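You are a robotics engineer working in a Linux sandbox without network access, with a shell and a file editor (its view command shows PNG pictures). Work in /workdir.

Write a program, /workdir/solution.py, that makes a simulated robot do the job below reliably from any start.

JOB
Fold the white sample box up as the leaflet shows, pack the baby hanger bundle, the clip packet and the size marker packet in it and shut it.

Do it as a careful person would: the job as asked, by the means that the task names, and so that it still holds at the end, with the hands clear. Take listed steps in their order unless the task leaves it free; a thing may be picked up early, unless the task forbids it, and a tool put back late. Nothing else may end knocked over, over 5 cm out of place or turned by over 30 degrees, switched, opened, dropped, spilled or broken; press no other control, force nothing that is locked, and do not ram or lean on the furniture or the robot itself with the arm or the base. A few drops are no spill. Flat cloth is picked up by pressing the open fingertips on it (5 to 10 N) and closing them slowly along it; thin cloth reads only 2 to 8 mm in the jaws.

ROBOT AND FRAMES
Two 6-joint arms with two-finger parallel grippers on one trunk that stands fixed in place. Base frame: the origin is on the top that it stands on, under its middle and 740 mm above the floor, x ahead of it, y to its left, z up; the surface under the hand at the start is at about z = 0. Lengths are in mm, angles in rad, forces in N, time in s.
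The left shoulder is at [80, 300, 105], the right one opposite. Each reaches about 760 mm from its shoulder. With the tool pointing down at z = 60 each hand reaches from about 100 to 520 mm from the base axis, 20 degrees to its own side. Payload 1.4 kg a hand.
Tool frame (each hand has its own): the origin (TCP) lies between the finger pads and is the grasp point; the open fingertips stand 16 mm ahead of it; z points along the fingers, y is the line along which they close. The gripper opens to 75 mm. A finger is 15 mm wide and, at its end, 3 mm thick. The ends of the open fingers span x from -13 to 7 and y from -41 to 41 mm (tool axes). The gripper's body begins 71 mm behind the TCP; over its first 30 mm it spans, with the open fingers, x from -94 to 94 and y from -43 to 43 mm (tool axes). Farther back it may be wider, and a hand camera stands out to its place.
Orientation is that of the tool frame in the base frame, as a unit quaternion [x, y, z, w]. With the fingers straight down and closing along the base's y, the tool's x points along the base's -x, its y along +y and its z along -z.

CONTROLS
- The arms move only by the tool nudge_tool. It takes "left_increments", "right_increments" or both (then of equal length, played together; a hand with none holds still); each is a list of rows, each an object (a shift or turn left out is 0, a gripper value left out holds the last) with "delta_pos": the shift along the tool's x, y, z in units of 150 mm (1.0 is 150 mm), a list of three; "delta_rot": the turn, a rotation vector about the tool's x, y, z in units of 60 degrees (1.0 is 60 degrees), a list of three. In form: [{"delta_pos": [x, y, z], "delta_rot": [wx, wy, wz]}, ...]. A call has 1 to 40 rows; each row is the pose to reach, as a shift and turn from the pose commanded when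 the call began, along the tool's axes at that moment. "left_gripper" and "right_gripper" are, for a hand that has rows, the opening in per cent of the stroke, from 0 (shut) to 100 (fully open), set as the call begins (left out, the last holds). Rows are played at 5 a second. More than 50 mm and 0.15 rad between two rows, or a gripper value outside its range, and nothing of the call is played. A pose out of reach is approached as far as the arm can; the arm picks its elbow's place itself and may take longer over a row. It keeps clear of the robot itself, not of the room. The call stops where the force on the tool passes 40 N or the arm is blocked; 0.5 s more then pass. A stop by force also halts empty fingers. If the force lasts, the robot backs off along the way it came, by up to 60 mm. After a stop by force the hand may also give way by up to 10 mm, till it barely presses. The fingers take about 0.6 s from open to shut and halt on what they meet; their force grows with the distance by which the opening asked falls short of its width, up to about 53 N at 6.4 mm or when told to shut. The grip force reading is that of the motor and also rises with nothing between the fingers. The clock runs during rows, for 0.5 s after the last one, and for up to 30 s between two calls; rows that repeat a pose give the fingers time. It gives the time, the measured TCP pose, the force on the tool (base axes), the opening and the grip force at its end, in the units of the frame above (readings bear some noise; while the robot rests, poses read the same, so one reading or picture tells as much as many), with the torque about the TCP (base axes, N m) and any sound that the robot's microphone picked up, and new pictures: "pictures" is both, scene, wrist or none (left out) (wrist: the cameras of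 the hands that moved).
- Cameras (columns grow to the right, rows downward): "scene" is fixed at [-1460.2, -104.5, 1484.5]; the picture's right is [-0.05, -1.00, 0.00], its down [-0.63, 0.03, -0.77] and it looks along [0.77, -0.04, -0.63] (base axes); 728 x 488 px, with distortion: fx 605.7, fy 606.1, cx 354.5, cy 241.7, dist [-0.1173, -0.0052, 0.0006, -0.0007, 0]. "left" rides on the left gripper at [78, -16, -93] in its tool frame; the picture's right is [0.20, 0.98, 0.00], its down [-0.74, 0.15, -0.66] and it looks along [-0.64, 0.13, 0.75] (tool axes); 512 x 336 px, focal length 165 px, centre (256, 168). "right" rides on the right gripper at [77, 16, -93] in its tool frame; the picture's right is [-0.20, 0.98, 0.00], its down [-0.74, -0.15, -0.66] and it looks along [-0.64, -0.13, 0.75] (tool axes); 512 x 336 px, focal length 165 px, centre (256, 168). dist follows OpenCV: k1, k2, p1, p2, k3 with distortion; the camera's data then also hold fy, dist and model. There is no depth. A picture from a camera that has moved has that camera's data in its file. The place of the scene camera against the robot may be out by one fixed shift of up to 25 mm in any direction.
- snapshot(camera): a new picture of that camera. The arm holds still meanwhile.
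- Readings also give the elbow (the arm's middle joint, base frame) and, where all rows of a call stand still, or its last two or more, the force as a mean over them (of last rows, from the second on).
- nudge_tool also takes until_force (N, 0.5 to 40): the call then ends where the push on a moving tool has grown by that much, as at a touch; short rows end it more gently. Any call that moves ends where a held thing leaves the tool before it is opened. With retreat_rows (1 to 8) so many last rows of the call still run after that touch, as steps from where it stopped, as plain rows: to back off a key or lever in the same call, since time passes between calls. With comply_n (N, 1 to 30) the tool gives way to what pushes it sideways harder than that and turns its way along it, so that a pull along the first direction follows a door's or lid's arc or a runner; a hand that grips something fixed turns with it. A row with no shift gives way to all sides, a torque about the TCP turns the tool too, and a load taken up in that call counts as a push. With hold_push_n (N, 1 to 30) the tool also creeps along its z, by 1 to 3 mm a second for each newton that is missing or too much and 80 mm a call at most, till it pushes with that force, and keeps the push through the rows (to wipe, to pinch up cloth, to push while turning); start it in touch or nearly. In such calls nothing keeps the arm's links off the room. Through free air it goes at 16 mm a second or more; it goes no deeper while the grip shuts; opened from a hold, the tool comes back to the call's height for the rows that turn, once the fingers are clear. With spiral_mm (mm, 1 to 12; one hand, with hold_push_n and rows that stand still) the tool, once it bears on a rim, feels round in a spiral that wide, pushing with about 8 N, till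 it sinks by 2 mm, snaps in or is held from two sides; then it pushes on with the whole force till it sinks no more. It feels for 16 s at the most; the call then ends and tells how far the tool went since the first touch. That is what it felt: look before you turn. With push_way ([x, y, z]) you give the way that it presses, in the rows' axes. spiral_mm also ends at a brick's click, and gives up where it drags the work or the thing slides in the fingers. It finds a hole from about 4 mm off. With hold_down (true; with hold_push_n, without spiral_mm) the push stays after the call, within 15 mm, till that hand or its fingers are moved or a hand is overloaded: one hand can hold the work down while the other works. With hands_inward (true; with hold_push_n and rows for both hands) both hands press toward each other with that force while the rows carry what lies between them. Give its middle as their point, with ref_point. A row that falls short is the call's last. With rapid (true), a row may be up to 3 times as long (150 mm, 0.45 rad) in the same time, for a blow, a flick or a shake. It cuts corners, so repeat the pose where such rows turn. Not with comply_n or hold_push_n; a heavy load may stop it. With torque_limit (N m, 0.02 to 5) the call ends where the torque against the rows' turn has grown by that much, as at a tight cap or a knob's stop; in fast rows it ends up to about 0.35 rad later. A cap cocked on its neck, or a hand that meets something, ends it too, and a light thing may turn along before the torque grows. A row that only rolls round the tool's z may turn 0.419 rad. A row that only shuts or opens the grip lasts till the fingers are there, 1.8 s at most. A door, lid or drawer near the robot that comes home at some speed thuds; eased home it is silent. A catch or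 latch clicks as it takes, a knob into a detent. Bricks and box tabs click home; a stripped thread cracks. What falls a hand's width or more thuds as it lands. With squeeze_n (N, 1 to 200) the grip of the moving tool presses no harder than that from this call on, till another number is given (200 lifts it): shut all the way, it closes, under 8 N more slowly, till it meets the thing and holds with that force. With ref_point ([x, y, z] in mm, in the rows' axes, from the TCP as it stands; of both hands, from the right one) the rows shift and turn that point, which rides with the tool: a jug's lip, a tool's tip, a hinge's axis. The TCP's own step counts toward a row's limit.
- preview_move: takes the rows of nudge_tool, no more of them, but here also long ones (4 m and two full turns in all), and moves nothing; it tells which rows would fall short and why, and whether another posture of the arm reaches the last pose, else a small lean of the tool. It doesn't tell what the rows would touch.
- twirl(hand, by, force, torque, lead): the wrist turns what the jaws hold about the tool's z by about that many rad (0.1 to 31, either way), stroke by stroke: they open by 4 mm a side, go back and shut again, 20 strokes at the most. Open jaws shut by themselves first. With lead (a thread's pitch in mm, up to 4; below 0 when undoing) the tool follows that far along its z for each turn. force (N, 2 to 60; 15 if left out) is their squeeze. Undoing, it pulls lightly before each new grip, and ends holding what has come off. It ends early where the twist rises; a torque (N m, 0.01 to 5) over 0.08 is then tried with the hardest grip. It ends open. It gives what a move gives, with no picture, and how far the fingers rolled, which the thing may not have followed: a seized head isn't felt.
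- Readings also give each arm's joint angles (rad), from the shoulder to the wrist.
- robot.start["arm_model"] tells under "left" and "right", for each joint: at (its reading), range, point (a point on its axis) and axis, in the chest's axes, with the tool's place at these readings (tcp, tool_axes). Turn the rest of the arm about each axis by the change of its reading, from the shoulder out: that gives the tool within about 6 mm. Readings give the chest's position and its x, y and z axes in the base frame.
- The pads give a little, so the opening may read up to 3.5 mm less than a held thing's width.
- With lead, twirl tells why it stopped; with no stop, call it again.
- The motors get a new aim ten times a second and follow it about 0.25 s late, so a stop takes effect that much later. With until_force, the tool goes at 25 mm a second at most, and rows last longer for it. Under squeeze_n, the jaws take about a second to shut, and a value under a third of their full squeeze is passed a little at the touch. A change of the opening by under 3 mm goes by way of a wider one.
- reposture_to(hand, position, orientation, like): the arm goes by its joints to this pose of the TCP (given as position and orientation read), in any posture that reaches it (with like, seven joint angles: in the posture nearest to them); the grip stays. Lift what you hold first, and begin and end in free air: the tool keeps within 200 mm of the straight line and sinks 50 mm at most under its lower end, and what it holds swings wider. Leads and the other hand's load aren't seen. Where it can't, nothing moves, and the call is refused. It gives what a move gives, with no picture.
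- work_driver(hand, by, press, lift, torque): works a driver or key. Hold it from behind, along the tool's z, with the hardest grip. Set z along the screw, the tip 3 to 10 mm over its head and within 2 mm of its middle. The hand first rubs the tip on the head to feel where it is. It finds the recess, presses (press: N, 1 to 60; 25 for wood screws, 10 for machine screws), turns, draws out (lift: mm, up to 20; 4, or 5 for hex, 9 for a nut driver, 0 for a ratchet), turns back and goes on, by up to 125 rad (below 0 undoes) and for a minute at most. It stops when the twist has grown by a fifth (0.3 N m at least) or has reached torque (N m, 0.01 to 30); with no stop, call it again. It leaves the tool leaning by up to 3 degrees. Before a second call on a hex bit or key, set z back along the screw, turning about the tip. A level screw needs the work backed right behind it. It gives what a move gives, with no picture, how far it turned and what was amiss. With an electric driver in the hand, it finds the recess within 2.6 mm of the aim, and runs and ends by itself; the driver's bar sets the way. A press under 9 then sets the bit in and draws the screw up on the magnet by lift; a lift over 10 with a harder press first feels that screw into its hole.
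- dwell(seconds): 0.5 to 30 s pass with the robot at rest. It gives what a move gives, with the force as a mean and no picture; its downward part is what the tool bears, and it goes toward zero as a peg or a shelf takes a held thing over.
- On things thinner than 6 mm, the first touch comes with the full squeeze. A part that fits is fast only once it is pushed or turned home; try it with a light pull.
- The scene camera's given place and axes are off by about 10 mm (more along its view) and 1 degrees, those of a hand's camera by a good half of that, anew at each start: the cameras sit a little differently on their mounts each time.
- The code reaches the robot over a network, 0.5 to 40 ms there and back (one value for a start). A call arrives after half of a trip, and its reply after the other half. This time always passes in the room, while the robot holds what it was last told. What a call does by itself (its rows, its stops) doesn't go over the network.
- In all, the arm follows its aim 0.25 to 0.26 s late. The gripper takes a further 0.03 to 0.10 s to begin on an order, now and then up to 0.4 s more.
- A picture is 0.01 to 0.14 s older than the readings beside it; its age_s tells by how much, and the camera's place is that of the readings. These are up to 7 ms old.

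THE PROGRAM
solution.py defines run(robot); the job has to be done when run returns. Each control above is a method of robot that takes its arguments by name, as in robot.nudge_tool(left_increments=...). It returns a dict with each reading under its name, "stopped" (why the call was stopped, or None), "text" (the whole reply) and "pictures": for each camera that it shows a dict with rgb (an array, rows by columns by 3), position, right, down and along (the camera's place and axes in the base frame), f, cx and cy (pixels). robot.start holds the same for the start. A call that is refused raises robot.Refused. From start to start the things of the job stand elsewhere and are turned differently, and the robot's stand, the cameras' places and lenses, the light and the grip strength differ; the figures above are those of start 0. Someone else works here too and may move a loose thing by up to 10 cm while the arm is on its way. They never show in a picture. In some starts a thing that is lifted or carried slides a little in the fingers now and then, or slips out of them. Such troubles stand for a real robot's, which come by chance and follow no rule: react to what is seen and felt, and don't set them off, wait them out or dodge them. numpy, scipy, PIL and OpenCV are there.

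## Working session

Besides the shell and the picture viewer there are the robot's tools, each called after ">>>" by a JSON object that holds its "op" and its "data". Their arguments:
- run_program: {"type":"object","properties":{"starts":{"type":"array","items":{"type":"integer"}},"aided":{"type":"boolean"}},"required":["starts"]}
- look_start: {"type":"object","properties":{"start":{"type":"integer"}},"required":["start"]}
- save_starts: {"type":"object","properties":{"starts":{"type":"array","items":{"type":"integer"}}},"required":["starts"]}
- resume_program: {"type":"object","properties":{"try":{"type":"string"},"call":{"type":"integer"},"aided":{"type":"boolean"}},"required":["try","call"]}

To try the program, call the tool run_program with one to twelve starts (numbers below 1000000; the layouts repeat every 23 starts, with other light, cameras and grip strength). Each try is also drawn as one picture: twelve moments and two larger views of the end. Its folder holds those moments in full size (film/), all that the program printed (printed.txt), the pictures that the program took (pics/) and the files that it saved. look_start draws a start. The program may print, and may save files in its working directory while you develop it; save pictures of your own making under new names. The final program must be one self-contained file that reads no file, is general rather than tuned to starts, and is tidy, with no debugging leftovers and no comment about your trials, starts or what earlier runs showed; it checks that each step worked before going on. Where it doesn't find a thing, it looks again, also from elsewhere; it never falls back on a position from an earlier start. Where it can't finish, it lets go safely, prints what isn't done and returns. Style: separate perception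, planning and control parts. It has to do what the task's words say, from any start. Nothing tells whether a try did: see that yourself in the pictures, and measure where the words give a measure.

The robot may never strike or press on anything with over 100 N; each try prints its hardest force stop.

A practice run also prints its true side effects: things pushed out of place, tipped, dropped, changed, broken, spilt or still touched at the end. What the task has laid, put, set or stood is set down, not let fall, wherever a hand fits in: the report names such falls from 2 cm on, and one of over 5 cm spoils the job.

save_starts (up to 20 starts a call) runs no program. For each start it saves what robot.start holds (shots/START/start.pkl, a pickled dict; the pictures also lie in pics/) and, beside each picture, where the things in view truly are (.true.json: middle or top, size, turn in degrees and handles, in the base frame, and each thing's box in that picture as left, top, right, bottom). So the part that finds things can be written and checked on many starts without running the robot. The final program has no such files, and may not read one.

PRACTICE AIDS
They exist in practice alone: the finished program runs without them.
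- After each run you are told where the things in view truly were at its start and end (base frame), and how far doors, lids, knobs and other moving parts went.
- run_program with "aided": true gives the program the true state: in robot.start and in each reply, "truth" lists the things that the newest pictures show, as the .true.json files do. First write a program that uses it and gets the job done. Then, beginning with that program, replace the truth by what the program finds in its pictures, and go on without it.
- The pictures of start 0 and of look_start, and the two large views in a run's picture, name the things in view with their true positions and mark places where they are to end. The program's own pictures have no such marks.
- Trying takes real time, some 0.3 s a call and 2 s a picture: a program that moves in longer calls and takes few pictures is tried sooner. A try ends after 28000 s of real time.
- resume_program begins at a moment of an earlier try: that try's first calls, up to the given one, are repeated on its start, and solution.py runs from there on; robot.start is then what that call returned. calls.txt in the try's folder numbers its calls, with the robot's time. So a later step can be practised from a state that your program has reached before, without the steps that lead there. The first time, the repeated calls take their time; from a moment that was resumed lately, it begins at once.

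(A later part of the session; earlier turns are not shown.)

```bash
cd /workdir; cat src/a_geometry.py src/c_planning.py
```

```text
"""Fold the white sample box, pack three things in it and shut it.

Parts: geometry (poses, arm and box models), perception, planning, control and the job.
Lengths are in mm. Angles are in degrees, except for joint angles, which are in radians.
"""
import itertools

import cv2
import numpy as np
from scipy import ndimage
from scipy.optimize import least_squares
from scipy.spatial import ConvexHull
from scipy.spatial.transform import Rotation

# ======================================================================================
# Geometry: poses
# ======================================================================================

X, Y, Z = np.eye(3)


class Failure(Exception):
    """A step could not be done."""


def sind(angle):
    return np.sin(np.radians(angle))


def cosd(angle):
    return np.cos(np.radians(angle))


def wrap(angle):
    return (angle + 180.0) % 360.0 - 180.0


def unit(v):
    return np.asarray(v, float) / np.linalg.norm(v, axis=-1, keepdims=True)


def pose(rotation=np.eye(3), position=(0, 0, 0)):
    T = np.eye(4)
    T[:3, :3], T[:3, 3] = rotation, position
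    return T


def shift(x=0.0, y=0.0, z=0.0):
    return pose(position=(x, y, z))


def turn(axis, angle, at=(0, 0, 0)):
    """The turn by an angle about an axis through a point."""
    R = cv2.Rodrigues(unit(axis) * np.radians(angle))[0]
    return pose(R, np.asarray(at, float) - R @ at)


def flat_pose(x, y, yaw):
    return shift(x, y) @ turn(Z, yaw)


def yaw_of(T):
    return np.degrees(np.arctan2(T[1, 0], T[0, 0]))


def inverse(T):
    return pose(T[:3, :3].T, -T[:3, :3].T @ T[:3, 3])


def apply(T, points):
    return np.asarray(points, float) @ T[:3, :3].T + T[:3, 3]


def rotation_vector(R):
    return Rotation.from_matrix(R).as_rotvec()


def between(A, B, share):
    step = cv2.Rodrigues(rotation_vector(A[:3, :3].T @ B[:3, :3]) * share)[0]
    return pose(A[:3, :3] @ step, A[:3, 3] * (1 - share) + B[:3, 3] * share)


def gap(A, B):
    """Distance and angle between two poses."""
    cosine = (np.trace(A[:3, :3].T @ B[:3, :3]) - 1) / 2
    return np.linalg.norm(A[:3, 3] - B[:3, 3]), np.degrees(np.arccos(np.clip(cosine, -1, 1)))


# ======================================================================================
# Geometry: the arms
# ======================================================================================

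HANDS = ('left', 'right')
ARM_BASE = {'left': np.array([60.0, 300.0, 105.0]), 'right': np.array([60.0, -300.0, 105.0])}
LINKS = np.array([[0, 0, 0], [20, 0, 0], [0, 0, 264], [-60, 0, 245], [0, 0, 74.3], [0, 0, 0]])
JOINT_AXES = np.array([Z, Y, Y, Y, -X, Z])
WRIST_TO_TCP = np.array([45.0, 0.0, 165.6])
JOINT_LOW = np.array([-2.58, -1.535, 0.45, -1.535, -1.535, -2.059])
JOINT_HIGH = np.array([2.58, 2.059, 3.054, 1.535, 1.535, 2.059])
JOINT_STIFFNESS = np.array([80.0, 80.0, 80.0, 10.0, 10.0, 10.0])
MAX_GIVE = 98.0
STROKE = 75.0
FINGERTIP = np.array([-6.0, 0.0, 16.0])
DOWN = pose(np.diag([-1.0, 1.0, -1.0]))


def chain(hand, q):
    """The points and axes of the joints and the pose of the tool, for one or many postures."""
    q = np.asarray(q)
    R, p = np.broadcast_to(np.eye(3), q.shape[:-1] + (3, 3)), ARM_BASE[hand]
    points, axes = [], []
    for k, (link, axis) in enumerate(zip(LINKS, JOINT_AXES)):
        p = p + R @ link
        points.append(p)
        axes.append(R @ axis)
        cross, angle = np.cross(np.eye(3), axis), q[..., k, None, None]
        R = R @ (np.eye(3) + np.sin(angle) * cross + (1 - np.cos(angle)) * (cross @ cross))
    tool = np.zeros(q.shape[:-1] + (4, 4))
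    tool[..., :3, :3], tool[..., :3, 3], tool[..., 3, 3] = R, p + R @ WRIST_TO_TCP, 1.0
    return np.stack(points, -2), np.stack(axes, -2), tool


def tool_pose(hand, q):
    return chain(hand, q)[2]


def joints_for(hand, poses):
    """Joint angles for a tool pose or an array of them; NaN where it is out of reach."""
    poses = np.asarray(poses)
    x_axis, z_axis = poses[..., :3, 0], poses[..., :3, 2]
    wrist = poses[..., :3, 3] - poses[..., :3, :3] @ WRIST_TO_TCP - ARM_BASE[hand]
    swing = np.arctan2(wrist[..., 1], wrist[..., 0])
    c, s = np.cos(swing), np.sin(swing)
    sideways = np.arcsin(np.clip(c * z_axis[..., 1] - s * z_axis[..., 0], -1, 1))
    pitch = np.arctan2(c * z_axis[..., 0] + s * z_axis[..., 1], z_axis[..., 2])
    pitch = (pitch + np.pi / 4) % (2 * np.pi) - np.pi / 4
    unrolled = np.stack([c * np.cos(pitch), s * np.cos(pitch), -np.sin(pitch)], -1)
    roll = np.arctan2((x_axis * np.cross(z_axis, unrolled)).sum(-1), (x_axis * unrolled).sum(-1))
    upper, fore, last = LINKS[2, 2], np.linalg.norm(LINKS[3]), LINKS[4, 2]
    out = np.hypot(wrist[..., 0], wrist[..., 1]) - LINKS[1, 0] - last * np.sin(pitch)
    up = wrist[..., 2] - last * np.cos(pitch)
    cosine = (out ** 2 + up ** 2 - upper ** 2 - fore ** 2) / (2 * upper * fore)
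    bend = np.where(np.abs(cosine) <= 1, np.arccos(np.clip(cosine, -1, 1)), np.nan)
    shoulder = np.arctan2(out, up) - np.arctan2(fore * np.sin(bend), upper + fore * np.cos(bend))
    elbow = bend + np.arctan2(-LINKS[3, 0], LINKS[3, 2])
    return np.stack([swing, shoulder, elbow, pitch - shoulder - elbow, sideways, roll], -1)


def joint_margin(q):
    """Degrees left to the nearest joint limit."""
    return np.nan_to_num(np.degrees(np.minimum(q - JOINT_LOW, JOINT_HIGH - q).min(-1)), nan=-90.0)


def compliance(hand, q, point):
    """How far a point of the tool gives way to a force, in mm a newton."""
    points, axes, tool = chain(hand, q)
    levers = np.cross(axes, apply(tool, point) - points)
    return levers.T @ (levers / JOINT_STIFFNESS[:, None]) / 1000.0


def joint_give(hand, q, push):
    """How far the soft joints must be overdriven for a push: a force and the tool point where it acts."""
    points, axes, tool = chain(hand, q)
    torques = (np.cross((apply(tool, push[1]) - points) / 1000.0, push[0]) * axes).sum(1)
    give = torques / JOINT_STIFFNESS
    return give * min(1.0, MAX_GIVE / max(gap(tool, tool_pose(hand, q + give))[0], 1.0))


# ======================================================================================
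# Geometry: the box
# ======================================================================================
# Box frame: origin under the middle of the floor, x to its right, y toward the lid.
# Crease frame of a panel: x along its crease, y into the panel, z out of its inner face.

CARD = 3.0


class Panel:
    """A panel of the blank, given by its crease and its outline as the blank lies flat."""

    def __init__(self, parent, crease, outward, outline):
        outward = np.array([*outward, 0.0])
        self.parent = parent
        self.flat = pose(np.stack([np.cross(outward, Z), outward, Z], 1), (*crease, CARD / 2))
        corners = np.c_[np.array(outline, float), np.full(len(outline), CARD / 2)]
        self.outline = apply(inverse(self.flat), corners)
        self.length = self.outline[:, 1].max()


def symmetric(right_half):
    return right_half + [(-x, y) for x, y in reversed(right_half)]


def make_panels():
    panels = {
        'floor': Panel(None, (0, 0), (0, 1), symmetric([(111.5, -91.5), (111.5, 91.5)])),
        'front wall': Panel('floor', (0, -91.5), (0, -1), symmetric([(111.8, -91.5), (111.8, -149.7)])),
        'wall top': Panel('front wall', (0, -149.7), (0, -1), symmetric([(109.2, -149.7), (109.2, -156.5)])),
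        'inner wall': Panel('wall top', (0, -156.5), (0, -1), symmetric([(109.2, -156.5), (106.3, -212.8)])),
        'back wall': Panel('floor', (0, 91.5), (0, 1), symmetric([(111.5, 91.5), (111.5, 149.6)])),
        'lid': Panel('back wall', (0, 149.6), (0, 1), symmetric([(107.3, 149.6), (107.3, 323.0)])),
        'tuck': Panel('lid', (0, 323.0), (0, 1), symmetric([(102.5, 323.0), (90.8, 373.1)])),
    }
    side = [(111.5, -88.2), (169.9, -88.2), (169.9, 88.2), (111.5, 88.2)]
    ear = [(114.3, 88.2), (168.0, 88.2), (168.0, 128.3), (158.0, 148.4), (114.3, 148.4)]
    wing = [(107.1, 155.9), (121.2, 159.5), (135.8, 173.5), (157.4, 211.2), (157.4, 297.1), (107.1, 317.0)]
    for name, s in (('left', -1), ('right', 1)):
        panels[f'{name} side'] = Panel('floor', (s * 111.5, 0), (s, 0), [(s * x, y) for x, y in side])
        panels[f'{name} lid wing'] = Panel('lid', (s * 107.1, 254.0), (s, 0), [(s * x, y) for x, y in wing])
        for end, e in (('front', -1), ('back', 1)):
            panels[f'{name} {end} ear'] = Panel(f'{name} side', (s * 141.0, e * 88.2), (0, e),
                                                [(s * x, e * y) for x, y in ear])
    return panels


PANELS = make_panels()
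CREASES = [name for name in PANELS if name != 'floor']
STEPS = {name: inverse(PANELS[p.parent].flat) @ p.flat for name, p in PANELS.items() if p.parent}


class Box:
    """Where the box lies and how far each crease is folded."""

    def __init__(self, place, angles=None):
        self.place = place
        self.angles = {name: 0.0 for name in CREASES} | dict(angles or {})

    def folded(self, angles):
        return Box(self.place, self.angles | angles)

    def moved(self, place):
        return Box(place, self.angles)

    def crease(self, name):
        """The crease frame that a panel would have if it were not folded."""
        return self.panel(PANELS[name].parent) @ STEPS[name]

    def panel(self, name, angle=None):
        if name == 'floor':
            return self.place @ PANELS[name].flat
        return self.crease(name) @ turn(X, self.angles[name] if angle is None else angle)

    def panels(self):
        frames = {'floor': self.panel('floor')}
        for name in CREASES:
            frames[name] = frames[PANELS[name].parent] @ STEPS[name] @ turn(X, self.angles[name])
        return frames


# ======================================================================================
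# Planning: clearance and free paths
# ======================================================================================

LEAFLET_SIZE = (420.0, 193.0, 265.0)
LEAFLET_LEAN = 21.0
# Spheres (x, y, z, radius) round the gripper and round one finger, in tool axes.
BODY_SPHERES = np.array([(x, y, -88, 19) for x in (-76, -45, -14) for y in (-25, 25)]
                        + [(x, y, -77, 7) for x in (-88, -66, -44, -22, 0) for y in (-37, 37)]
                        + [(-45, 0, -115, 35), (-45, 0, -145, 35), (30, 0, -108, 20), (58, 0, -104, 20)], float)
CAMERA_SPHERE = {'left': (80, -16, -100, 24), 'right': (80, 16, -100, 24)}
FINGER_SPHERES = np.array([(2, 3, -15, 4), (-16, 3, -15, 4), (-34, 3, -15, 4), (-2, 8, -40, 8), (-28, 8, -40, 8),
                           (-54, 8, -40, 8), (-5, 12, -60, 12), (-38, 12, -60, 12), (-72, 12, -60, 12)], float)
POLE_SPHERES = np.array([(0, 0, 10, 55), (0, 0, 60, 40)] + [(-0.3 * z, 0, z, 32) for z in range(100, 600, 40)], float)
BASE_RADIUS = 42.0


def arm_spheres(hand, q, opening):
    """Centres and radii of spheres that cover an arm from its shoulder to near its fingertips."""
    points, axes, tool = chain(hand, q)
    fingers = FINGER_SPHERES + (0, opening / 2, 0, 0)
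    on_tool = np.vstack([fingers, fingers * (1, -1, 1, 1), BODY_SPHERES, CAMERA_SPHERE[hand]])
    centres = [on_tool[:, :3] @ np.swapaxes(tool[..., :3, :3], -1, -2) + tool[..., None, :3, 3]]
    radii = [on_tool[:, 3]]
    shoulder, elbow, pitch, wrist = (points[..., k, None, :] for k in range(1, 5))
    forearm = elbow + 0.057 * (pitch - elbow) - 0.231 * np.cross(axes[..., 2, None, :], pitch - elbow)
    motor = wrist + 66 * axes[..., 4, None, :]
    for start, end, shares, radius in ((wrist, motor, (0, 0.5, 1), 38), (motor, pitch, (0.5, 1), 38),
                                       (pitch, forearm, (0.2, 0.4, 0.6, 0.8, 1), 34),
                                       (elbow, shoulder, (0, 0.2, 0.4, 0.6, 0.8), 38)):
        shares = np.array(shares, float)[:, None]
        centres.append(start * (1 - shares) + end * shares)
        radii.append(np.full(len(shares), radius))
    return np.concatenate(centres, -2), np.concatenate(radii)


def segment_distance(points, start, end):
    way = end - start
    share = np.clip(((points - start) * way).sum(-1) / (way * way).sum(-1), 0, 1)
    return np.linalg.norm(points - start - share[..., None] * way, axis=-1)


def self_clearance(hand, q):
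    """How far the hand stays outside the zone that the robot keeps free round its upper arm and base."""
    points, _, tool = chain(hand, q)
    marks = np.array([(*CAMERA_SPHERE[hand][:3], 72, 92), (-94, 0, -88, 124, 135), (0, 0, -88, 104, 115),
                      (0, 40, 0, 80, 92), (0, -40, 0, 80, 92)], float)
    places = marks[:, :3] @ np.swapaxes(tool[..., :3, :3], -1, -2) + tool[..., None, :3, 3]
    to_arm = segment_distance(places, points[..., None, 1, :], points[..., None, 2, :]) - marks[:, 3]
    to_base = segment_distance(places, ARM_BASE[hand] - 150 * Z, ARM_BASE[hand]) - marks[:, 4]
    return np.minimum(np.minimum(to_arm, to_base).min(-1), 3 * (156 - np.degrees(q[..., 2])))


def base_spheres(hand):
    return np.array([(*ARM_BASE[hand][:2], z, BASE_RADIUS) for z in (20, 60, 110)])


def block_distance(points, frame, low, high):
    local = (points - frame[:3, 3]) @ frame[:3, :3]
    outside = np.maximum(low - local, local - high)
    return np.linalg.norm(np.maximum(outside, 0), axis=-1) + np.minimum(outside.max(-1), 0)


def sphere_distance(points, spheres):
    return (np.linalg.norm(points[..., None, :] - spheres[:, :3], axis=-1) - spheres[:, 3]).min(-1)


def leaflet_distance(points, leaflet):
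    local = (points - leaflet[:3, 3]) @ leaflet[:3, :3]
    width, depth, height = LEAFLET_SIZE
    face = -(local[..., 1] + depth / 2) * cosd(LEAFLET_LEAN) + local[..., 2] * sind(LEAFLET_LEAN)
    outside = np.stack([np.abs(local[..., 0]) - width / 2, np.maximum(face, local[..., 1] - depth / 2),
                        local[..., 2] - height], -1)
    return np.linalg.norm(np.maximum(outside, 0), axis=-1) + np.minimum(outside.max(-1), 0)


def box_distance(points, box, ignore=()):
    nearest = np.full(points.shape[:-1], 1e3)
    for name, frame in box.panels().items():
        if name not in ignore:
            outline = PANELS[name].outline
            nearest = np.minimum(nearest, block_distance(points, frame, outline.min(0) - Z * CARD / 2,
                                                         outline.max(0) + Z * CARD / 2))
    return nearest


class World:
    """What is known of the things on the table."""

    def __init__(self):
        self.box = None
        self.leaflet = None
        self.items = {}

    def clearance(self, hand, q, opening, box=None, ignore=(), other=None):
        """The least distance of an arm to all else, for one or many postures."""
        centres, radii = arm_spheres(hand, np.nan_to_num(q), opening)
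        fixed = np.vstack([POLE_SPHERES, base_spheres(other_hand(hand))] + ([] if other is None else [other]))
        distance = np.minimum(centres[..., 2], sphere_distance(centres, fixed))
        if self.leaflet is not None:
            distance = np.minimum(distance, leaflet_distance(centres, self.leaflet))
        if box is not None:
            distance = np.minimum(distance, box_distance(centres, box, ignore))
        return np.minimum((distance - radii).min(-1), self_clearance(hand, np.nan_to_num(q)))

    def tip_clearance(self, hand, q, opening, box):
        tool = tool_pose(hand, q)
        tips = np.array([FINGERTIP + (0, side * (opening / 2 + 1.5), 0) for side in (-1, 1)] + [FINGERTIP])
        tips = tips @ np.swapaxes(tool[..., :3, :3], -1, -2) + tool[..., None, :3, 3]
        distance = tips[..., 2] if box is None else np.minimum(tips[..., 2], box_distance(tips, box))
        if self.leaflet is not None:
            distance = np.minimum(distance, leaflet_distance(tips, self.leaflet))
        return distance.min(-1)


def other_hand(hand):
    return HANDS[hand == 'left']


def joint_line(hand, postures, shift_a_row=36.0, turn_a_row=7.0):
    """Rows along straight lines in joint space."""
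    rows = []
    for a, b in zip(postures, postures[1:]):
        tools = tool_pose(hand, np.linspace(a, b, 7))
        steps = np.array([gap(A, B) for A, B in zip(tools, tools[1:])]).max(0) * 6
        count = int(max(steps[0] / shift_a_row, steps[1] / turn_a_row, np.degrees(np.abs(b - a).max()) / 9)) + 1
        rows += list(np.linspace(a, b, count + 1)[1:])
    return np.array(rows)


def free_path(world, hand, start, goal, opening, other, extra=None):
    """Rows of a joint path that keeps clear of everything; extra gives further clearances."""
    def room(q):
        values = np.minimum(world.clearance(hand, q, opening, world.box, other=other),
                            world.tip_clearance(hand, q, opening, world.box) - 5)
        return values if extra is None else np.minimum(values, extra(q))

    def leg_ok(a, b):
        count = int(np.degrees(np.abs(b - a)) @ (0.8, 0.8, 0.6, 0.4, 0.3, 0.2)) // 2 + 3
        q = np.linspace(a, b, count)
        values = room(q)
        travelled = np.linspace(0, 1, count) * count
        needed = np.minimum(np.minimum(values[0] - 2 + travelled, values[-1] - 2 + travelled[::-1]), 18)
        return (values >= needed).all()

    def length(*postures):
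        return sum(np.abs(b - a) @ (1, 1, 1, 0.6, 0.5, 0.3) for a, b in zip(postures, postures[1:]))

    if leg_ok(start, goal):
        return joint_line(hand, [start, goal])
    random = np.random.default_rng(0)
    spread = np.array([0.25, 0.35, 0.35, 0.4, 0.4, 0.4])
    shares = random.choice([0, 0.5, 1], (400, 1))
    vias = start * (1 - shares) + goal * shares + (0, -0.2, -0.1, 0, 0, 0) + spread * random.normal(size=(400, 6))
    vias = np.clip(vias, JOINT_LOW + 0.08, JOINT_HIGH - 0.08)
    vias = sorted(vias[room(vias) > 20], key=lambda via: length(start, via, goal))
    from_start, to_goal = [], []
    for via in vias[:150]:
        first, second = leg_ok(start, via), leg_ok(via, goal)
        if first and second:
            return joint_line(hand, [start, via, goal])
        from_start += [via] * int(first)
        to_goal += [via] * int(second)
    for a, b in sorted(itertools.product(from_start[:25], to_goal[:25]), key=lambda ab: length(start, *ab, goal))[:150]:
        if leg_ok(a, b):
            return joint_line(hand, [start, a, b, goal])
    raise Failure(f'no free path for the {hand} arm')
```

```bash
cd /workdir; cat src/d_control.py exp/dbg.py x.sh
```

```text
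# ======================================================================================
# Control
# ======================================================================================

FRICTION_BAND = np.radians([0.35, 0.9, 0.95, 0.85, 0.75, 0.75])
ROW_SHIFT, ROW_TURN, ROWS_A_SECOND, ROWS_A_CALL = 45.0, 8.0, 5, 40


class Arm:
    """One arm, commanded in true poses: joint offsets, friction and give are made up for."""

    def __init__(self, hand):
        self.hand = hand
        self.offsets = np.zeros(6)
        self.lead = np.zeros(6)
        self.give = np.zeros(6)
        self.read = self.goal = self.command = None
        self.opening = self.force = None

    def update(self, reply):
        hand = self.hand
        read = pose(Rotation.from_quat(reply[hand + '_orientation']).as_matrix(), reply[hand + '_position'])
        self.read = joints_for(hand, read)
        self.opening = reply[hand + '_grip_width']
        self.force = np.array(reply[hand + '_ft_force'])
        if self.command is None:
            self.restart()

    def restart(self):
        """Take the present pose as the commanded one."""
        self.goal, self.command = self.read.copy(), tool_pose(self.hand, self.read)
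        self.lead, self.give = np.zeros(6), np.zeros(6)

    @property
    def joints(self):
        return self.read + self.offsets

    @property
    def tool(self):
        return tool_pose(self.hand, self.joints)

    @property
    def aim(self):
        return tool_pose(self.hand, self.goal + self.offsets)

    def line(self, poses, speed=120.0, spin=35.0):
        """Joint angles, one set a row, along straight lines through the poses."""
        rows, last = [], self.aim
        for T in poses:
            distance, angle = gap(last, T)
            count = max(1, int(np.ceil(ROWS_A_SECOND * max(distance / speed, angle / spin) - 1e-6)))
            rows += [between(last, T, (k + 1) / count) for k in range(count)]
            last = T
        path = joints_for(self.hand, rows)
        if np.isnan(path).any():
            raise Failure(f'the {self.hand} hand cannot reach where it is needed')
        return list(path)

    def commands(self, path, push):
        """Commanded poses for a joint path; push is the force (and its tool point) at its end."""
        rows, give = [], self.give
        for k, q in enumerate(path):
            wanted = np.zeros(6)
            if push is not None:
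                wanted = joint_give(self.hand, q, push)
            share = min(1.0, (k + 1) / min(3, len(path)))
            self.give = wanted * share + give * (1 - share)
            self.lead = np.clip(self.lead + 3 * (q - self.offsets - self.goal), -FRICTION_BAND, FRICTION_BAND)
            self.goal = q - self.offsets
            T = tool_pose(self.hand, np.clip(self.goal + self.lead + self.give, JOINT_LOW, JOINT_HIGH))
            last = rows[-1] if rows else self.command
            distance, angle = gap(last, T)
            count = int(max(distance / ROW_SHIFT, angle / ROW_TURN)) + 1
            rows += [between(last, T, (i + 1) / count) for i in range(count)]
        return rows


class Rig:
    """Both arms and the cameras."""

    def __init__(self, robot):
        self.robot = robot
        self.arms = {hand: Arm(hand) for hand in HANDS}
        self.take(robot.start if 'left_position' in robot.start else robot.dwell(seconds=0.5))

    def take(self, reply):
        self.reply = reply
        for arm in self.arms.values():
            arm.update(reply)
        return reply

    def play(self, hand, path, opening=None, push=None, hold=0, pictures=None, **options):
        """Run one arm along a joint path. Gives the reason if it was stopped."""
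        arm = self.arms[hand]
        rows = arm.commands(path, push)
        rows += rows[-1:] * hold
        if opening is not None:
            options[hand + '_gripper'] = float(np.clip(100 * opening / STROKE, 0, 100))
        for first in range(0, len(rows), ROWS_A_CALL):
            part = rows[first:first + ROWS_A_CALL]
            steps = [inverse(arm.command) @ T for T in part]
            options[hand + '_increments'] = [
                {'delta_pos': (T[:3, 3] / 150).tolist(),
                 'delta_rot': (np.degrees(rotation_vector(T[:3, :3])) / 60).tolist()} for T in steps]
            if pictures and first + ROWS_A_CALL >= len(rows):
                options['pictures'] = pictures
            reply = self.take(self.robot.nudge_tool(**options))
            stopped = reply['stopped']
            if stopped:
                arm.restart()
                return stopped
            arm.command = part[-1]
        return None

    def move(self, hand, poses, speed=120.0, spin=35.0, **options):
        poses = [poses] if isinstance(poses, np.ndarray) else poses
        return self.play(hand, self.arms[hand].line(poses, speed, spin), **options)

    def grip(self, hand, opening, hold=2, **options):
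        arm = self.arms[hand]
        return self.play(hand, [arm.goal + arm.offsets], opening, hold=hold, **options)


    def follow(self, hand, target, force, point=FINGERTIP, ways=(X, Y, Z), limit=30.0, **options):
        """Move to a pose against a load. Gives the force that would have made the tool point arrive."""
        arm, ways = self.arms[hand], np.array(ways)
        self.move(hand, target, push=(force, point), **options)
        miss = apply(arm.aim, point) - apply(arm.tool, point)
        force = force + ways.T @ np.linalg.solve(ways @ compliance(hand, arm.joints, point) @ ways.T, ways @ miss)
        return force * min(1.0, limit / max(np.linalg.norm(force), 1e-6))
import pickle,copy
np.set_printoptions(suppress=True,precision=1,linewidth=200)
DQ={12:{'right':[-0.2,-1.4,2.2,-2.6,-0.9,2.9],'left':[0]*6}}
def I(v): return '['+' '.join(str(int(round(x))) for x in v)+']'
def NM(t): return t['name'].replace('white sample box','').replace('lid flap','tuck').strip() or 'box'
class Dbg(Rig):
    th={};log=[];n=-1
    def take(s,r):
        if r.get('truth'): s.th={NM(t):t for t in r['truth']}|({} if 0 else {k:v for k,v in s.th.items() if k not in [NM(t) for t in r['truth']]})
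        s.n+=1
        for l in r.get('text','').split('\n'):
            if 'sound' in l or 'heard' in l or 'click' in l: print('  SOUND',l[:150])
        if r.get('stopped'):
            print('  STOP',r['stopped'][:90]);s.stops=s.__dict__.get('stops',0)+1
            if s.stops>s.__dict__.get('maxstops',0): Rig.take(s,r);s.tell('stop',s.__dict__.get('lasth','right'));raise Failure('stop')
        for k in r:
            if 'out of reach' in k: print('  SHORT',r[k][:160])
        return Rig.take(s,r)
    def calib(s,k=12):
        for h in HANDS: s.arms[h].offsets=np.radians(DQ[k][h])
    def snap(s,cam):
        r=s.robot.snapshot(camera=cam);s.n+=1
        if r.get('truth'): s.th=s.th|{NM(t):t for t in r['truth']}
        return r['pictures'][cam]
    def box(s,**kw):
        b=s.th['box'];return Box(flat_pose(*b['centre'][:2],b['yaw']),{n:t['now'] for n,t in s.th.items() if 'now' in t}|kw)
    def tell(s,tag,h='right',F=None):
        a=s.arms[h];T=a.tool;b=s.th['box'];Bi=inverse(s.box().place if F is None else F);R=Bi[:3,:3]
        ang=' '.join(''.join(w[0] for w in n.split())+f"={t['now']:.0f}" for n,t in s.th.items() if 'now' in t and abs(t['now']-s.__dict__.setdefault('shown',{}).get(n,0))>1.0)
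        s.shown.update({n:t['now'] for n,t in s.th.items() if 'now' in t and abs(t['now']-s.shown.get(n,0))>1.0})
        bs=f"{I(b['centre'])}{b['yaw']:.0f}"+(f" t{b['tilt']}" if b['tilt'] else '')
        print(f"{s.n} {tag} tip{I(apply(Bi@T,FINGERTIP))} e{I(R@(T[:3,3]-a.aim[:3,3]))}{gap(T,a.aim)[1]:.0f}d F{I(R@a.force)} M{I(100*R@s.reply[h+'_moment'])} g{a.opening:.1f}/{s.reply[h+'_grip_force']:.0f} {bs if bs!=s.__dict__.get('bs') else ''} {ang}");s.bs=bs
        s.log.append(dict(n=s.n,arms=copy.deepcopy({k:v.__dict__ for k,v in s.arms.items()}),tag=tag,h=h,q=a.joints,qc=joints_for(h,a.command)+a.offsets,goal=a.goal+a.offsets,F=a.force,M=s.reply[h+'_moment'],th=s.th,g=a.opening));pickle.dump(s.log,open('log.pkl','wb'))
    def wait(s,t): s.take(s.robot.dwell(seconds=t))
    def resync(s,h):
        for d in (1,-1,1,-1):
            r=s.robot.nudge_tool(**{h+'_increments':[{'delta_pos':[0,0,-d*12/150],'delta_rot':[0,0,0]}]},until_force=0.5);s.n+=1;Rig.take(s,r)
            if r['stopped']: break
        s.arms[h].restart()
    def play(s,h,*a,**k): s.lasth=h;return Rig.play(s,h,*a,**k)
def run(robot):
    try: main(robot)
    except Failure as e: print('FAIL',e)
#!/bin/bash
./mk.sh src/a_geometry.py src/c_planning.py src/d_control.py exp/dbg.py exp/lib.py exp/$1.py
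```

```bash
cd /workdir; cat exp/lib.py
```

```text
class Style:
    def __init__(s,along,lean,flip): s.along,s.lean,s.flip=along,lean,flip
    def __repr__(s): return f'(s{s.along} l{s.lean} f{s.flip})'
    def tool(s,frame,y,z,tilt=0,opening=0):
        """inner fingertip's pad at (y,z) of a crease frame, tool tilted inward"""
        return frame@shift(s.along,y,z)@turn(X,tilt)@shift(y=opening/2)@turn(Y,s.lean)@turn(Z,180*s.flip)@DOWN@shift(*-FINGERTIP)
    def inner(s,opening): return FINGERTIP+(0,(1 if s.flip else -1)*opening/2,0)
    def holding(s,crease,angle,r,lead=0): return s.tool(crease@turn(X,angle-90),-1.5,r,lead,3)
class Job(Dbg):
    def setup(s,k=12,prev=None,at=-1):
        if prev: s.th={NM(t):t for t in pickle.load(open(f'/workdir/runs/{prev}/log.pkl','rb'))[at]['th'].values()}|s.th
        s.calib(k);s.snap('scene');s.w=World();s.see()
        if 'leaflet' in s.th: L=s.th['leaflet'];s.w.leaflet=flat_pose(*L['centre'][:2],L['yaw'])
    def resume(s,prev,call,at=None):
        L=pickle.load(open(f'/workdir/runs/{prev}/log.pkl','rb'))
        if at is None: at=max(i for i,l in enumerate(L) if l['n']==call)
        s.n=call;s.setup(int(prev.split('start')[1]),prev,at);l=L[at]
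        for h,a in s.arms.items():
            if 'arms' in l:
                for k in ('lead','give','goal','command'): setattr(a,k,l['arms'][h][k])
            else:
                m=[x for x in L[:at+1] if x['h']==h and x['tag'] not in ('left',)]
                if not m: continue
                m=m[-1];a.goal=m['goal']-a.offsets;a.command=tool_pose(h,m['qc']-a.offsets);a.give=m['qc']-m['goal']
    def see(s): s.w.box=s.box();return s.w.box
    def other(s,h):
        o=s.arms[other_hand(h)];c,r=arm_spheres(o.hand,o.joints,o.opening);return np.c_[c,r]
    def rate(s,h,keys,other=True):
        q=joints_for(h,[k[0] for k in keys]);m=joint_margin(q).min()
        if m<0: return 1000-m,m,-99,-99
        o=s.other(h) if other else None
        c=np.array([s.w.clearance(h,qq,k[1],k[2],k[3] if len(k)>3 else (),o) for qq,k in zip(q,keys)])
        qc=np.array([qq-s.arms[h].offsets+(joint_give(h,qq,k[4]) if len(k)>4 else 0) for qq,k in zip(q,keys)])
        m=joint_margin(qc);own=self_clearance(h,qc)
        cost=sum((np.maximum(0,1-v/w)**2+5*(v<0)).sum() for v,w in ((m-1,12),(own,20),(c,20)))
        s.detail=f'm{I(m)} c{I(c)} own{I(own)}';return cost,m.min(),c.min(),own.min()
    def choose(s,h,styles,keys,other=True,pen=lambda st:abs(st.lean)*.01+abs(st.along)*.002):
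        R=[(s.rate(h,keys(st),other),st) for st in styles];r,st=min(R,key=lambda a:a[0][0]+pen(a[1]))
        print('  choose',h,st,'cost %.1f margin %.0f clear %.0f own %.0f'%r)
        if r[0]>4:
            for r2,s2 in sorted(R,key=lambda a:a[0][0])[:s.__dict__.get('nshow',1)]: s.detail='';s.rate(h,keys(s2),other);print('    ',s2,s.detail)
        return st
    def travel(s,h,T,opening=None,**kw):
        a=s.arms[h];q=joints_for(h,T) if T.ndim==2 else T
        if np.abs(a.read-a.goal).max()>np.radians(2.5): print('  resync',np.degrees(a.read-a.goal));a.restart()
        s.play(h,list(free_path(s.w,h,a.goal+a.offsets,q,max(a.opening,opening or 0),s.other(h))),opening,**kw)
    def lift_flap(s,h,name,st,C,L,inset=9,tops=(66,55,55,55,55),creep=0,S=9,S2=22):
        A=s.arms[h];tip=st.inner;P=(-Z*28,tip(L))
        s.travel(h,shift(z=18)@st.tool(C,-inset,1.5,-3,75),75,squeeze_n=200)
        s.move(h,st.tool(C,-inset,1.5,-3,75),speed=50)
        for k,top in enumerate(tops):
            t0=-3 if k==0 else 1
            s.grip(h,75,push=(-Z*22,tip(75)),hold=0)
            s.move(h,st.tool(C,0,1.5,t0,L if k==0 else L*.85),opening=0,push=P,squeeze_n=S,hold=6);s.tell('pinch',h);w=A.opening+2
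            t=t0
            if k==0:
                w0=A.opening
                for t in (8,18,30): s.move(h,st.tool(C,0,1.5,t,w),spin=25,push=P,opening=w0-3.5,squeeze_n=S2);s.tell('lift',h)
                if A.opening<w0-3: raise Failure('slip')
                s.grip(h,0,push=P,squeeze_n=13,hold=0)
            while t<top and w>15:
                t=min(top,t+(35 if k==0 else 14));s.move(h,st.tool(C,0,1.5,t,w),spin=25,push=P,squeeze_n=14);s.tell('roll',h);w=A.opening+2
            if w<=15: return t
            if creep: s.wait(creep);s.tell('creep',h)
            s.grip(h,75,squeeze_n=200,hold=2)
            s.move(h,[st.tool(C,-inset+1,5,top-10,75),st.tool(C,-inset+1,5,20,75),st.tool(C,-inset+1,5,1,75),st.tool(C,-inset+1,1.5,1,75)],spin=35);s.tell('unroll',h)
        raise Failure('lift')
    def pin(s,h,points,force=20):
        b=s.w.box;base=ARM_BASE[h]
        def T(o):
            p=apply(b.place,(*o[0],3));a=np.degrees(np.arctan2(p[1]-base[1],p[0]-base[0]))
            return shift(*p)@turn(Z,a)@turn(Y,-o[1])@turn(Z,o[2])@DOWN@shift(*-FINGERTIP)
        o=s.choose(h,list(itertools.product(points,(0,15,30,45),(0,))),lambda o:[(T(o),0,b),(shift(z=30)@T(o),0,b)],pen=lambda o:o[1]*.005+points.index(o[0])*.05)
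        s.travel(h,shift(z=30)@T(o),0,squeeze_n=200);s.move(h,T(o),speed=50);s.grip(h,0,push=(-Z*force,FINGERTIP),hold=1);s.tell('pin',h)
    def fold_flap(s,h,name,over,alongs=(-55,-30,0,30,55),r=24,hold=4):
        b=s.see();C=b.crease(name);L=PANELS[name].length;ig=[name]
        keys=lambda st:[(shift(z=18)@st.tool(C,-9,1.5,-3,75),75,b,ig),(st.tool(C,-9,1.5,-3,75),75,b,ig,(-Z*22,st.inner(75))),(st.tool(C,0,1.5,66,L),L,b,ig,(-Z*22,st.inner(L))),(st.holding(C,72,r),30,b,ig),(st.holding(C,over,r,4),3,b.folded({name:over}),ig),(st.holding(C,80,L+25),20,b,ig)]
        st=s.choose(h,[Style(a,l,f) for a in alongs for l in (-30,-15,0,15,30) for f in (0,1)],keys)
        s.lift_flap(h,name,st,C,L)
        s.move(h,st.tool(C,0,1.5,32,3),spin=25,push=(-Z*15,FINGERTIP),hold=1);s.tell('deep',h)
        s.move(h,st.tool(C,0,1.5,-12,3),spin=35,push=(-Z*5,FINGERTIP));s.tell('back',h)
        C=s.see().crease(name)
        s.grip(h,30,squeeze_n=200,hold=1);s.move(h,st.holding(C,73,r),speed=60);s.tell('up',h);s.grip(h,0,hold=3);s.tell('regrip',h)
        s.move(h,[st.holding(C,t,r,4*(t-73)/(over-73)) for t in np.linspace(73,over,6)[1:]],spin=25,hold=hold,push=(-Z*3,FINGERTIP));s.tell('over',h)
        rest=.69*over-14
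        s.move(h,[st.holding(C,t,r) for t in np.linspace(over,rest,4)[1:]],spin=35);s.tell('rest',h)
        return st,C,rest
    def carry(s,h,place,speed=70):
        A=s.arms[h];b=s.see();G=inverse(b.place)@A.aim
        s.move(h,[between(b.place,place,k/4)@G for k in range(1,5)],speed=speed,spin=20,hold=1);s.tell('carried',h)
    def let_go(s,h,by=55,opening=20):
        s.grip(h,opening,hold=1);s.move(h,s.arms[h].aim@shift(z=-by));s.tell('out',h);s.see()
def uv(u,v,yaw): return turn(Z,-43)@flat_pose(u,v,yaw+43)
def fold_ear(s,h,name,now=0,hold=10,top=148):
    b=s.see();C=b.crease(name);up=np.sign(C[2,0]);ig=[name,PANELS[name].parent]
    def T(o,ang,depth=30,twist=0):
        st=Style(up*(27-depth),o[0]*up,o[1]);r=30 if st.holding(C,ang,30)[:3,0]@b.panel(name,ang)[:3,1]<0 else 46
        return st.holding(C,ang,r,twist)
    keys=lambda o:[(T(o,now,-12,o[2]),40,b,ig),(T(o,now,30,o[2]),40,b,ig),(T(o,(now+o[2]+o[3])/2),3,b,ig),(T(o,o[3]+2),3,b,ig),(T(o,.63*o[3]-10,-12),20,b,ig)]
    o=s.choose(h,list(itertools.product((60,75,90,105,120),(0,1),(0,12,24),(top,125,110,95,80,65))),keys,pen=lambda o:abs(o[0]-90)*.02+o[2]*.02+(top-o[3])*.02+(o[3]<top))
    s.travel(h,T(o,now,-12,o[2]),40+o[2]);s.move(h,T(o,now,30,o[2]),speed=60);s.tell('at',h);s.move(h,T(o,now+o[2]),opening=0,hold=3);s.tell('grip',h)
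    s.move(h,[T(o,a) for a in np.linspace(now+o[2],o[3]+2,8)[1:]],spin=35,hold=hold if o[3]==top else 1);s.tell('over',h)
    rest=.63*o[3]-10
    s.move(h,[T(o,a) for a in np.linspace(o[3],max(rest,now+o[2]),4)[1:]],spin=35);s.grip(h,20,hold=1);s.move(h,T(o,max(rest,now+o[2]),-12));s.tell('out',h);s.see()
    return o[3]==top
Job.fold_ear=fold_ear

def prebend(s,h):
    b=s.see();C=b.crease('wall top')@shift(y=-1);L=64;ig=['inner wall','wall top'];A=s.arms[h]
    keys=lambda st:[(shift(z=18)@st.tool(C,-6,1.5,-3,75),75,b,ig),(st.tool(C,-6,1.5,-3,75),75,b,ig,(-Z*22,st.inner(75)))]+[(st.tool(C,0,1.5,t,L),L,b,ig,(-Z*22,st.inner(L))) for t in (35,45,55,62)]+[(st.holding(C,92,58),30,b,ig)]
    st=s.choose(h,[Style(a,l,f) for a in range(-40,41,10) for l in (-10,0,10) for f in (0,1)],keys)
    t=s.lift_flap(h,'inner wall',st,C,L,4,(60,60,55,55,55),6)
    s.move(h,st.tool(C,0,1.5,28,3),spin=25,push=(-Z*15,FINGERTIP),hold=15);s.tell('deep',h)
    s.move(h,st.tool(C,0,1.5,-4,3),spin=35,push=(-Z*5,FINGERTIP));s.tell('back',h)
    s.grip(h,70,squeeze_n=200,hold=1);s.move(h,st.holding(C,92,66));s.tell('out',h)
def front_wall(s,h,r=24):
    b=s.see();ig=['inner wall','wall top','front wall'];A=s.arms[h];c0,c2,c3=[b.angles[n] for n in ig[::-1]]
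    def held(st,c1,a,r=r):
        bb=b.folded({'front wall':c1});return st.holding(bb.crease('wall top'),a-c1,r+7)
    a0=c0+c2+c3;plan=[(c,a0+(142-a0)*k/5) for k,c in enumerate(np.linspace(c0,90,6)[1:],1)]
    keys=lambda st:[(held(st,c0,a0,62),50,b,ig),(held(st,c0,a0),50,b,ig)]+[(held(st,c,a),3,b,ig) for c,a in plan]+[(held(st,48,112,62),20,b,ig)]
    st=s.choose(h,[Style(a,l,f) for a in range(-40,41,10) for l in (-10,0,10) for f in (0,1)],keys)
    s.travel(h,held(st,c0,a0,62),60);s.move(h,held(st,c0,a0),speed=60);s.tell('at',h);s.grip(h,0,hold=3);s.tell('grip',h);F=np.zeros(3)
    for c,a in plan:
        F=s.follow(h,held(st,c,a),F,speed=50,spin=25,limit=6);s.tell('up',h);print('   F',b.place[:3,:3].T@F)
    s.grip(h,0,push=(F,FINGERTIP),hold=30);s.tell('held',h)
    s.move(h,[held(st,68,126),held(st,48,112)],speed=50);s.tell('rest',h);s.grip(h,24,hold=1);s.move(h,held(st,48,112,62));s.tell('out',h)
    return st
Job.prebend=prebend
def roll_over(s,h,op=50):
    b=s.see();C=b.crease('front wall');A=s.arms[h];ig=['inner wall','wall top','front wall']
    def T(o,c1,c2,c3,d,k,off=1.5):
        P=b.folded({'front wall':c1,'wall top':c2,'inner wall':c3}).panel('inner wall');p=apply(inverse(C)@P,(0,d,-off))
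        return o[0].tool(C,p[1]+3*max(0,sind(c1+c2+c3)),p[2],o[1]*k,op)
    c1,c2,c3=(b.angles['front wall'],b.angles['wall top'],b.angles['inner wall'])
    plan=[(c,c2+4*k,c3+k/2,11+k,k/5) for k,c in enumerate(np.linspace(c1,90,6)[1:],1)]+[(90,82,8,19,1),(90,94,12,22,1),(90,100,20,25,1)]
    keys=lambda o:[(T(o,c1,c2,c3,11,0,18),op,b,ig)]+[(T(o,*p),op,b,ig) for p in plan]+[(o[0].tool(C,-8.5,22,0,10),10,b,ig)]
    o=s.choose(h,[(Style(a,l,f),t) for a in (0,) for l in (-10,0,10) for f in (0,1) for t in (-15,-10,-5)],keys,pen=lambda o:abs(o[0].lean)*.02+o[1]*.1);st=o[0]
    s.travel(h,T(o,c1,c2,c3,11,0,18),op);s.tell('at',h);F=np.zeros(3)
    for p in plan:
        F=s.follow(h,T(o,*p),F,st.inner(op),speed=50,hold=1,limit=14);s.tell('push',h);print('   F',b.place[:3,:3].T@F)
    for w,z,k in ((33,42,.8),(29,33,.6),(24,24,.4),(18,18,.2),(10,16,0)):
        F=s.follow(h,st.tool(C,1.5-w,z,o[1]*k,w),F,st.inner(w),speed=25,opening=w if w>10 else 0,hold=2 if w>10 else 10,limit=16);s.tell('pinch',h);print('   F',b.place[:3,:3].T@F)
    s.grip(h,30);s.tell('open',h)
Job.front_wall=front_wall;Job.roll_over=roll_over
def break_front(s,h,top=50,L=63):
    b=s.see();C=b.crease('front wall');ig=['inner wall','wall top','front wall'];A=s.arms[h]
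    keys=lambda st:[(st.tool(C,30,70,0,75),75,b,ig),(st.tool(C,-2,6,0,75),75,b,ig),(st.tool(C,-3,1.5,0,75),75,b,ig,(-Z*22,st.inner(75)))]+[(st.tool(C,-3,1.5,t,L),L,b,ig,(-Z*22,st.inner(L))) for t in (top*.6,top*.8,top)]
    st=s.choose(h,[Style(a,l,f) for a in range(-40,41,10) for l in (-10,0,10) for f in (0,1)],keys)
    P=(-Z*22,st.inner(L))
    s.travel(h,st.tool(C,30,70,0,75),75,squeeze_n=200)
    s.move(h,[st.tool(C,28,25,0,75),st.tool(C,5,10,0,75)],speed=60,push=(b.place[:3,1]*1.5,FINGERTIP));s.tell('in',h)
    s.move(h,st.tool(C,-7,1.5,0,75),speed=40,push=(b.place[:3,1]*2,FINGERTIP));s.tell('at',h)
    s.grip(h,75,push=(-Z*22,st.inner(75)),hold=0);s.tell('press',h)
    s.move(h,st.tool(C,-3,1.5,0,L),opening=0,push=P,squeeze_n=16,hold=6);s.tell('pinch',h)
    for t in (top*.4,top*.7,top):
        s.move(h,st.tool(C,-3,1.5,t,A.opening+2),spin=25,push=P);s.tell('roll',h)
    s.wait(6);s.tell('creep',h)
    s.move(h,st.tool(C,-3,1.5,22,A.opening+2),spin=35,push=(-Z*8,st.inner(L)));s.tell('back',h)
    s.grip(h,75,squeeze_n=200,hold=2);s.move(h,[st.tool(C,5,12,10,75),st.tool(C,22,90,5,75)]);s.tell('out',h)
Job.break_front=break_front
```

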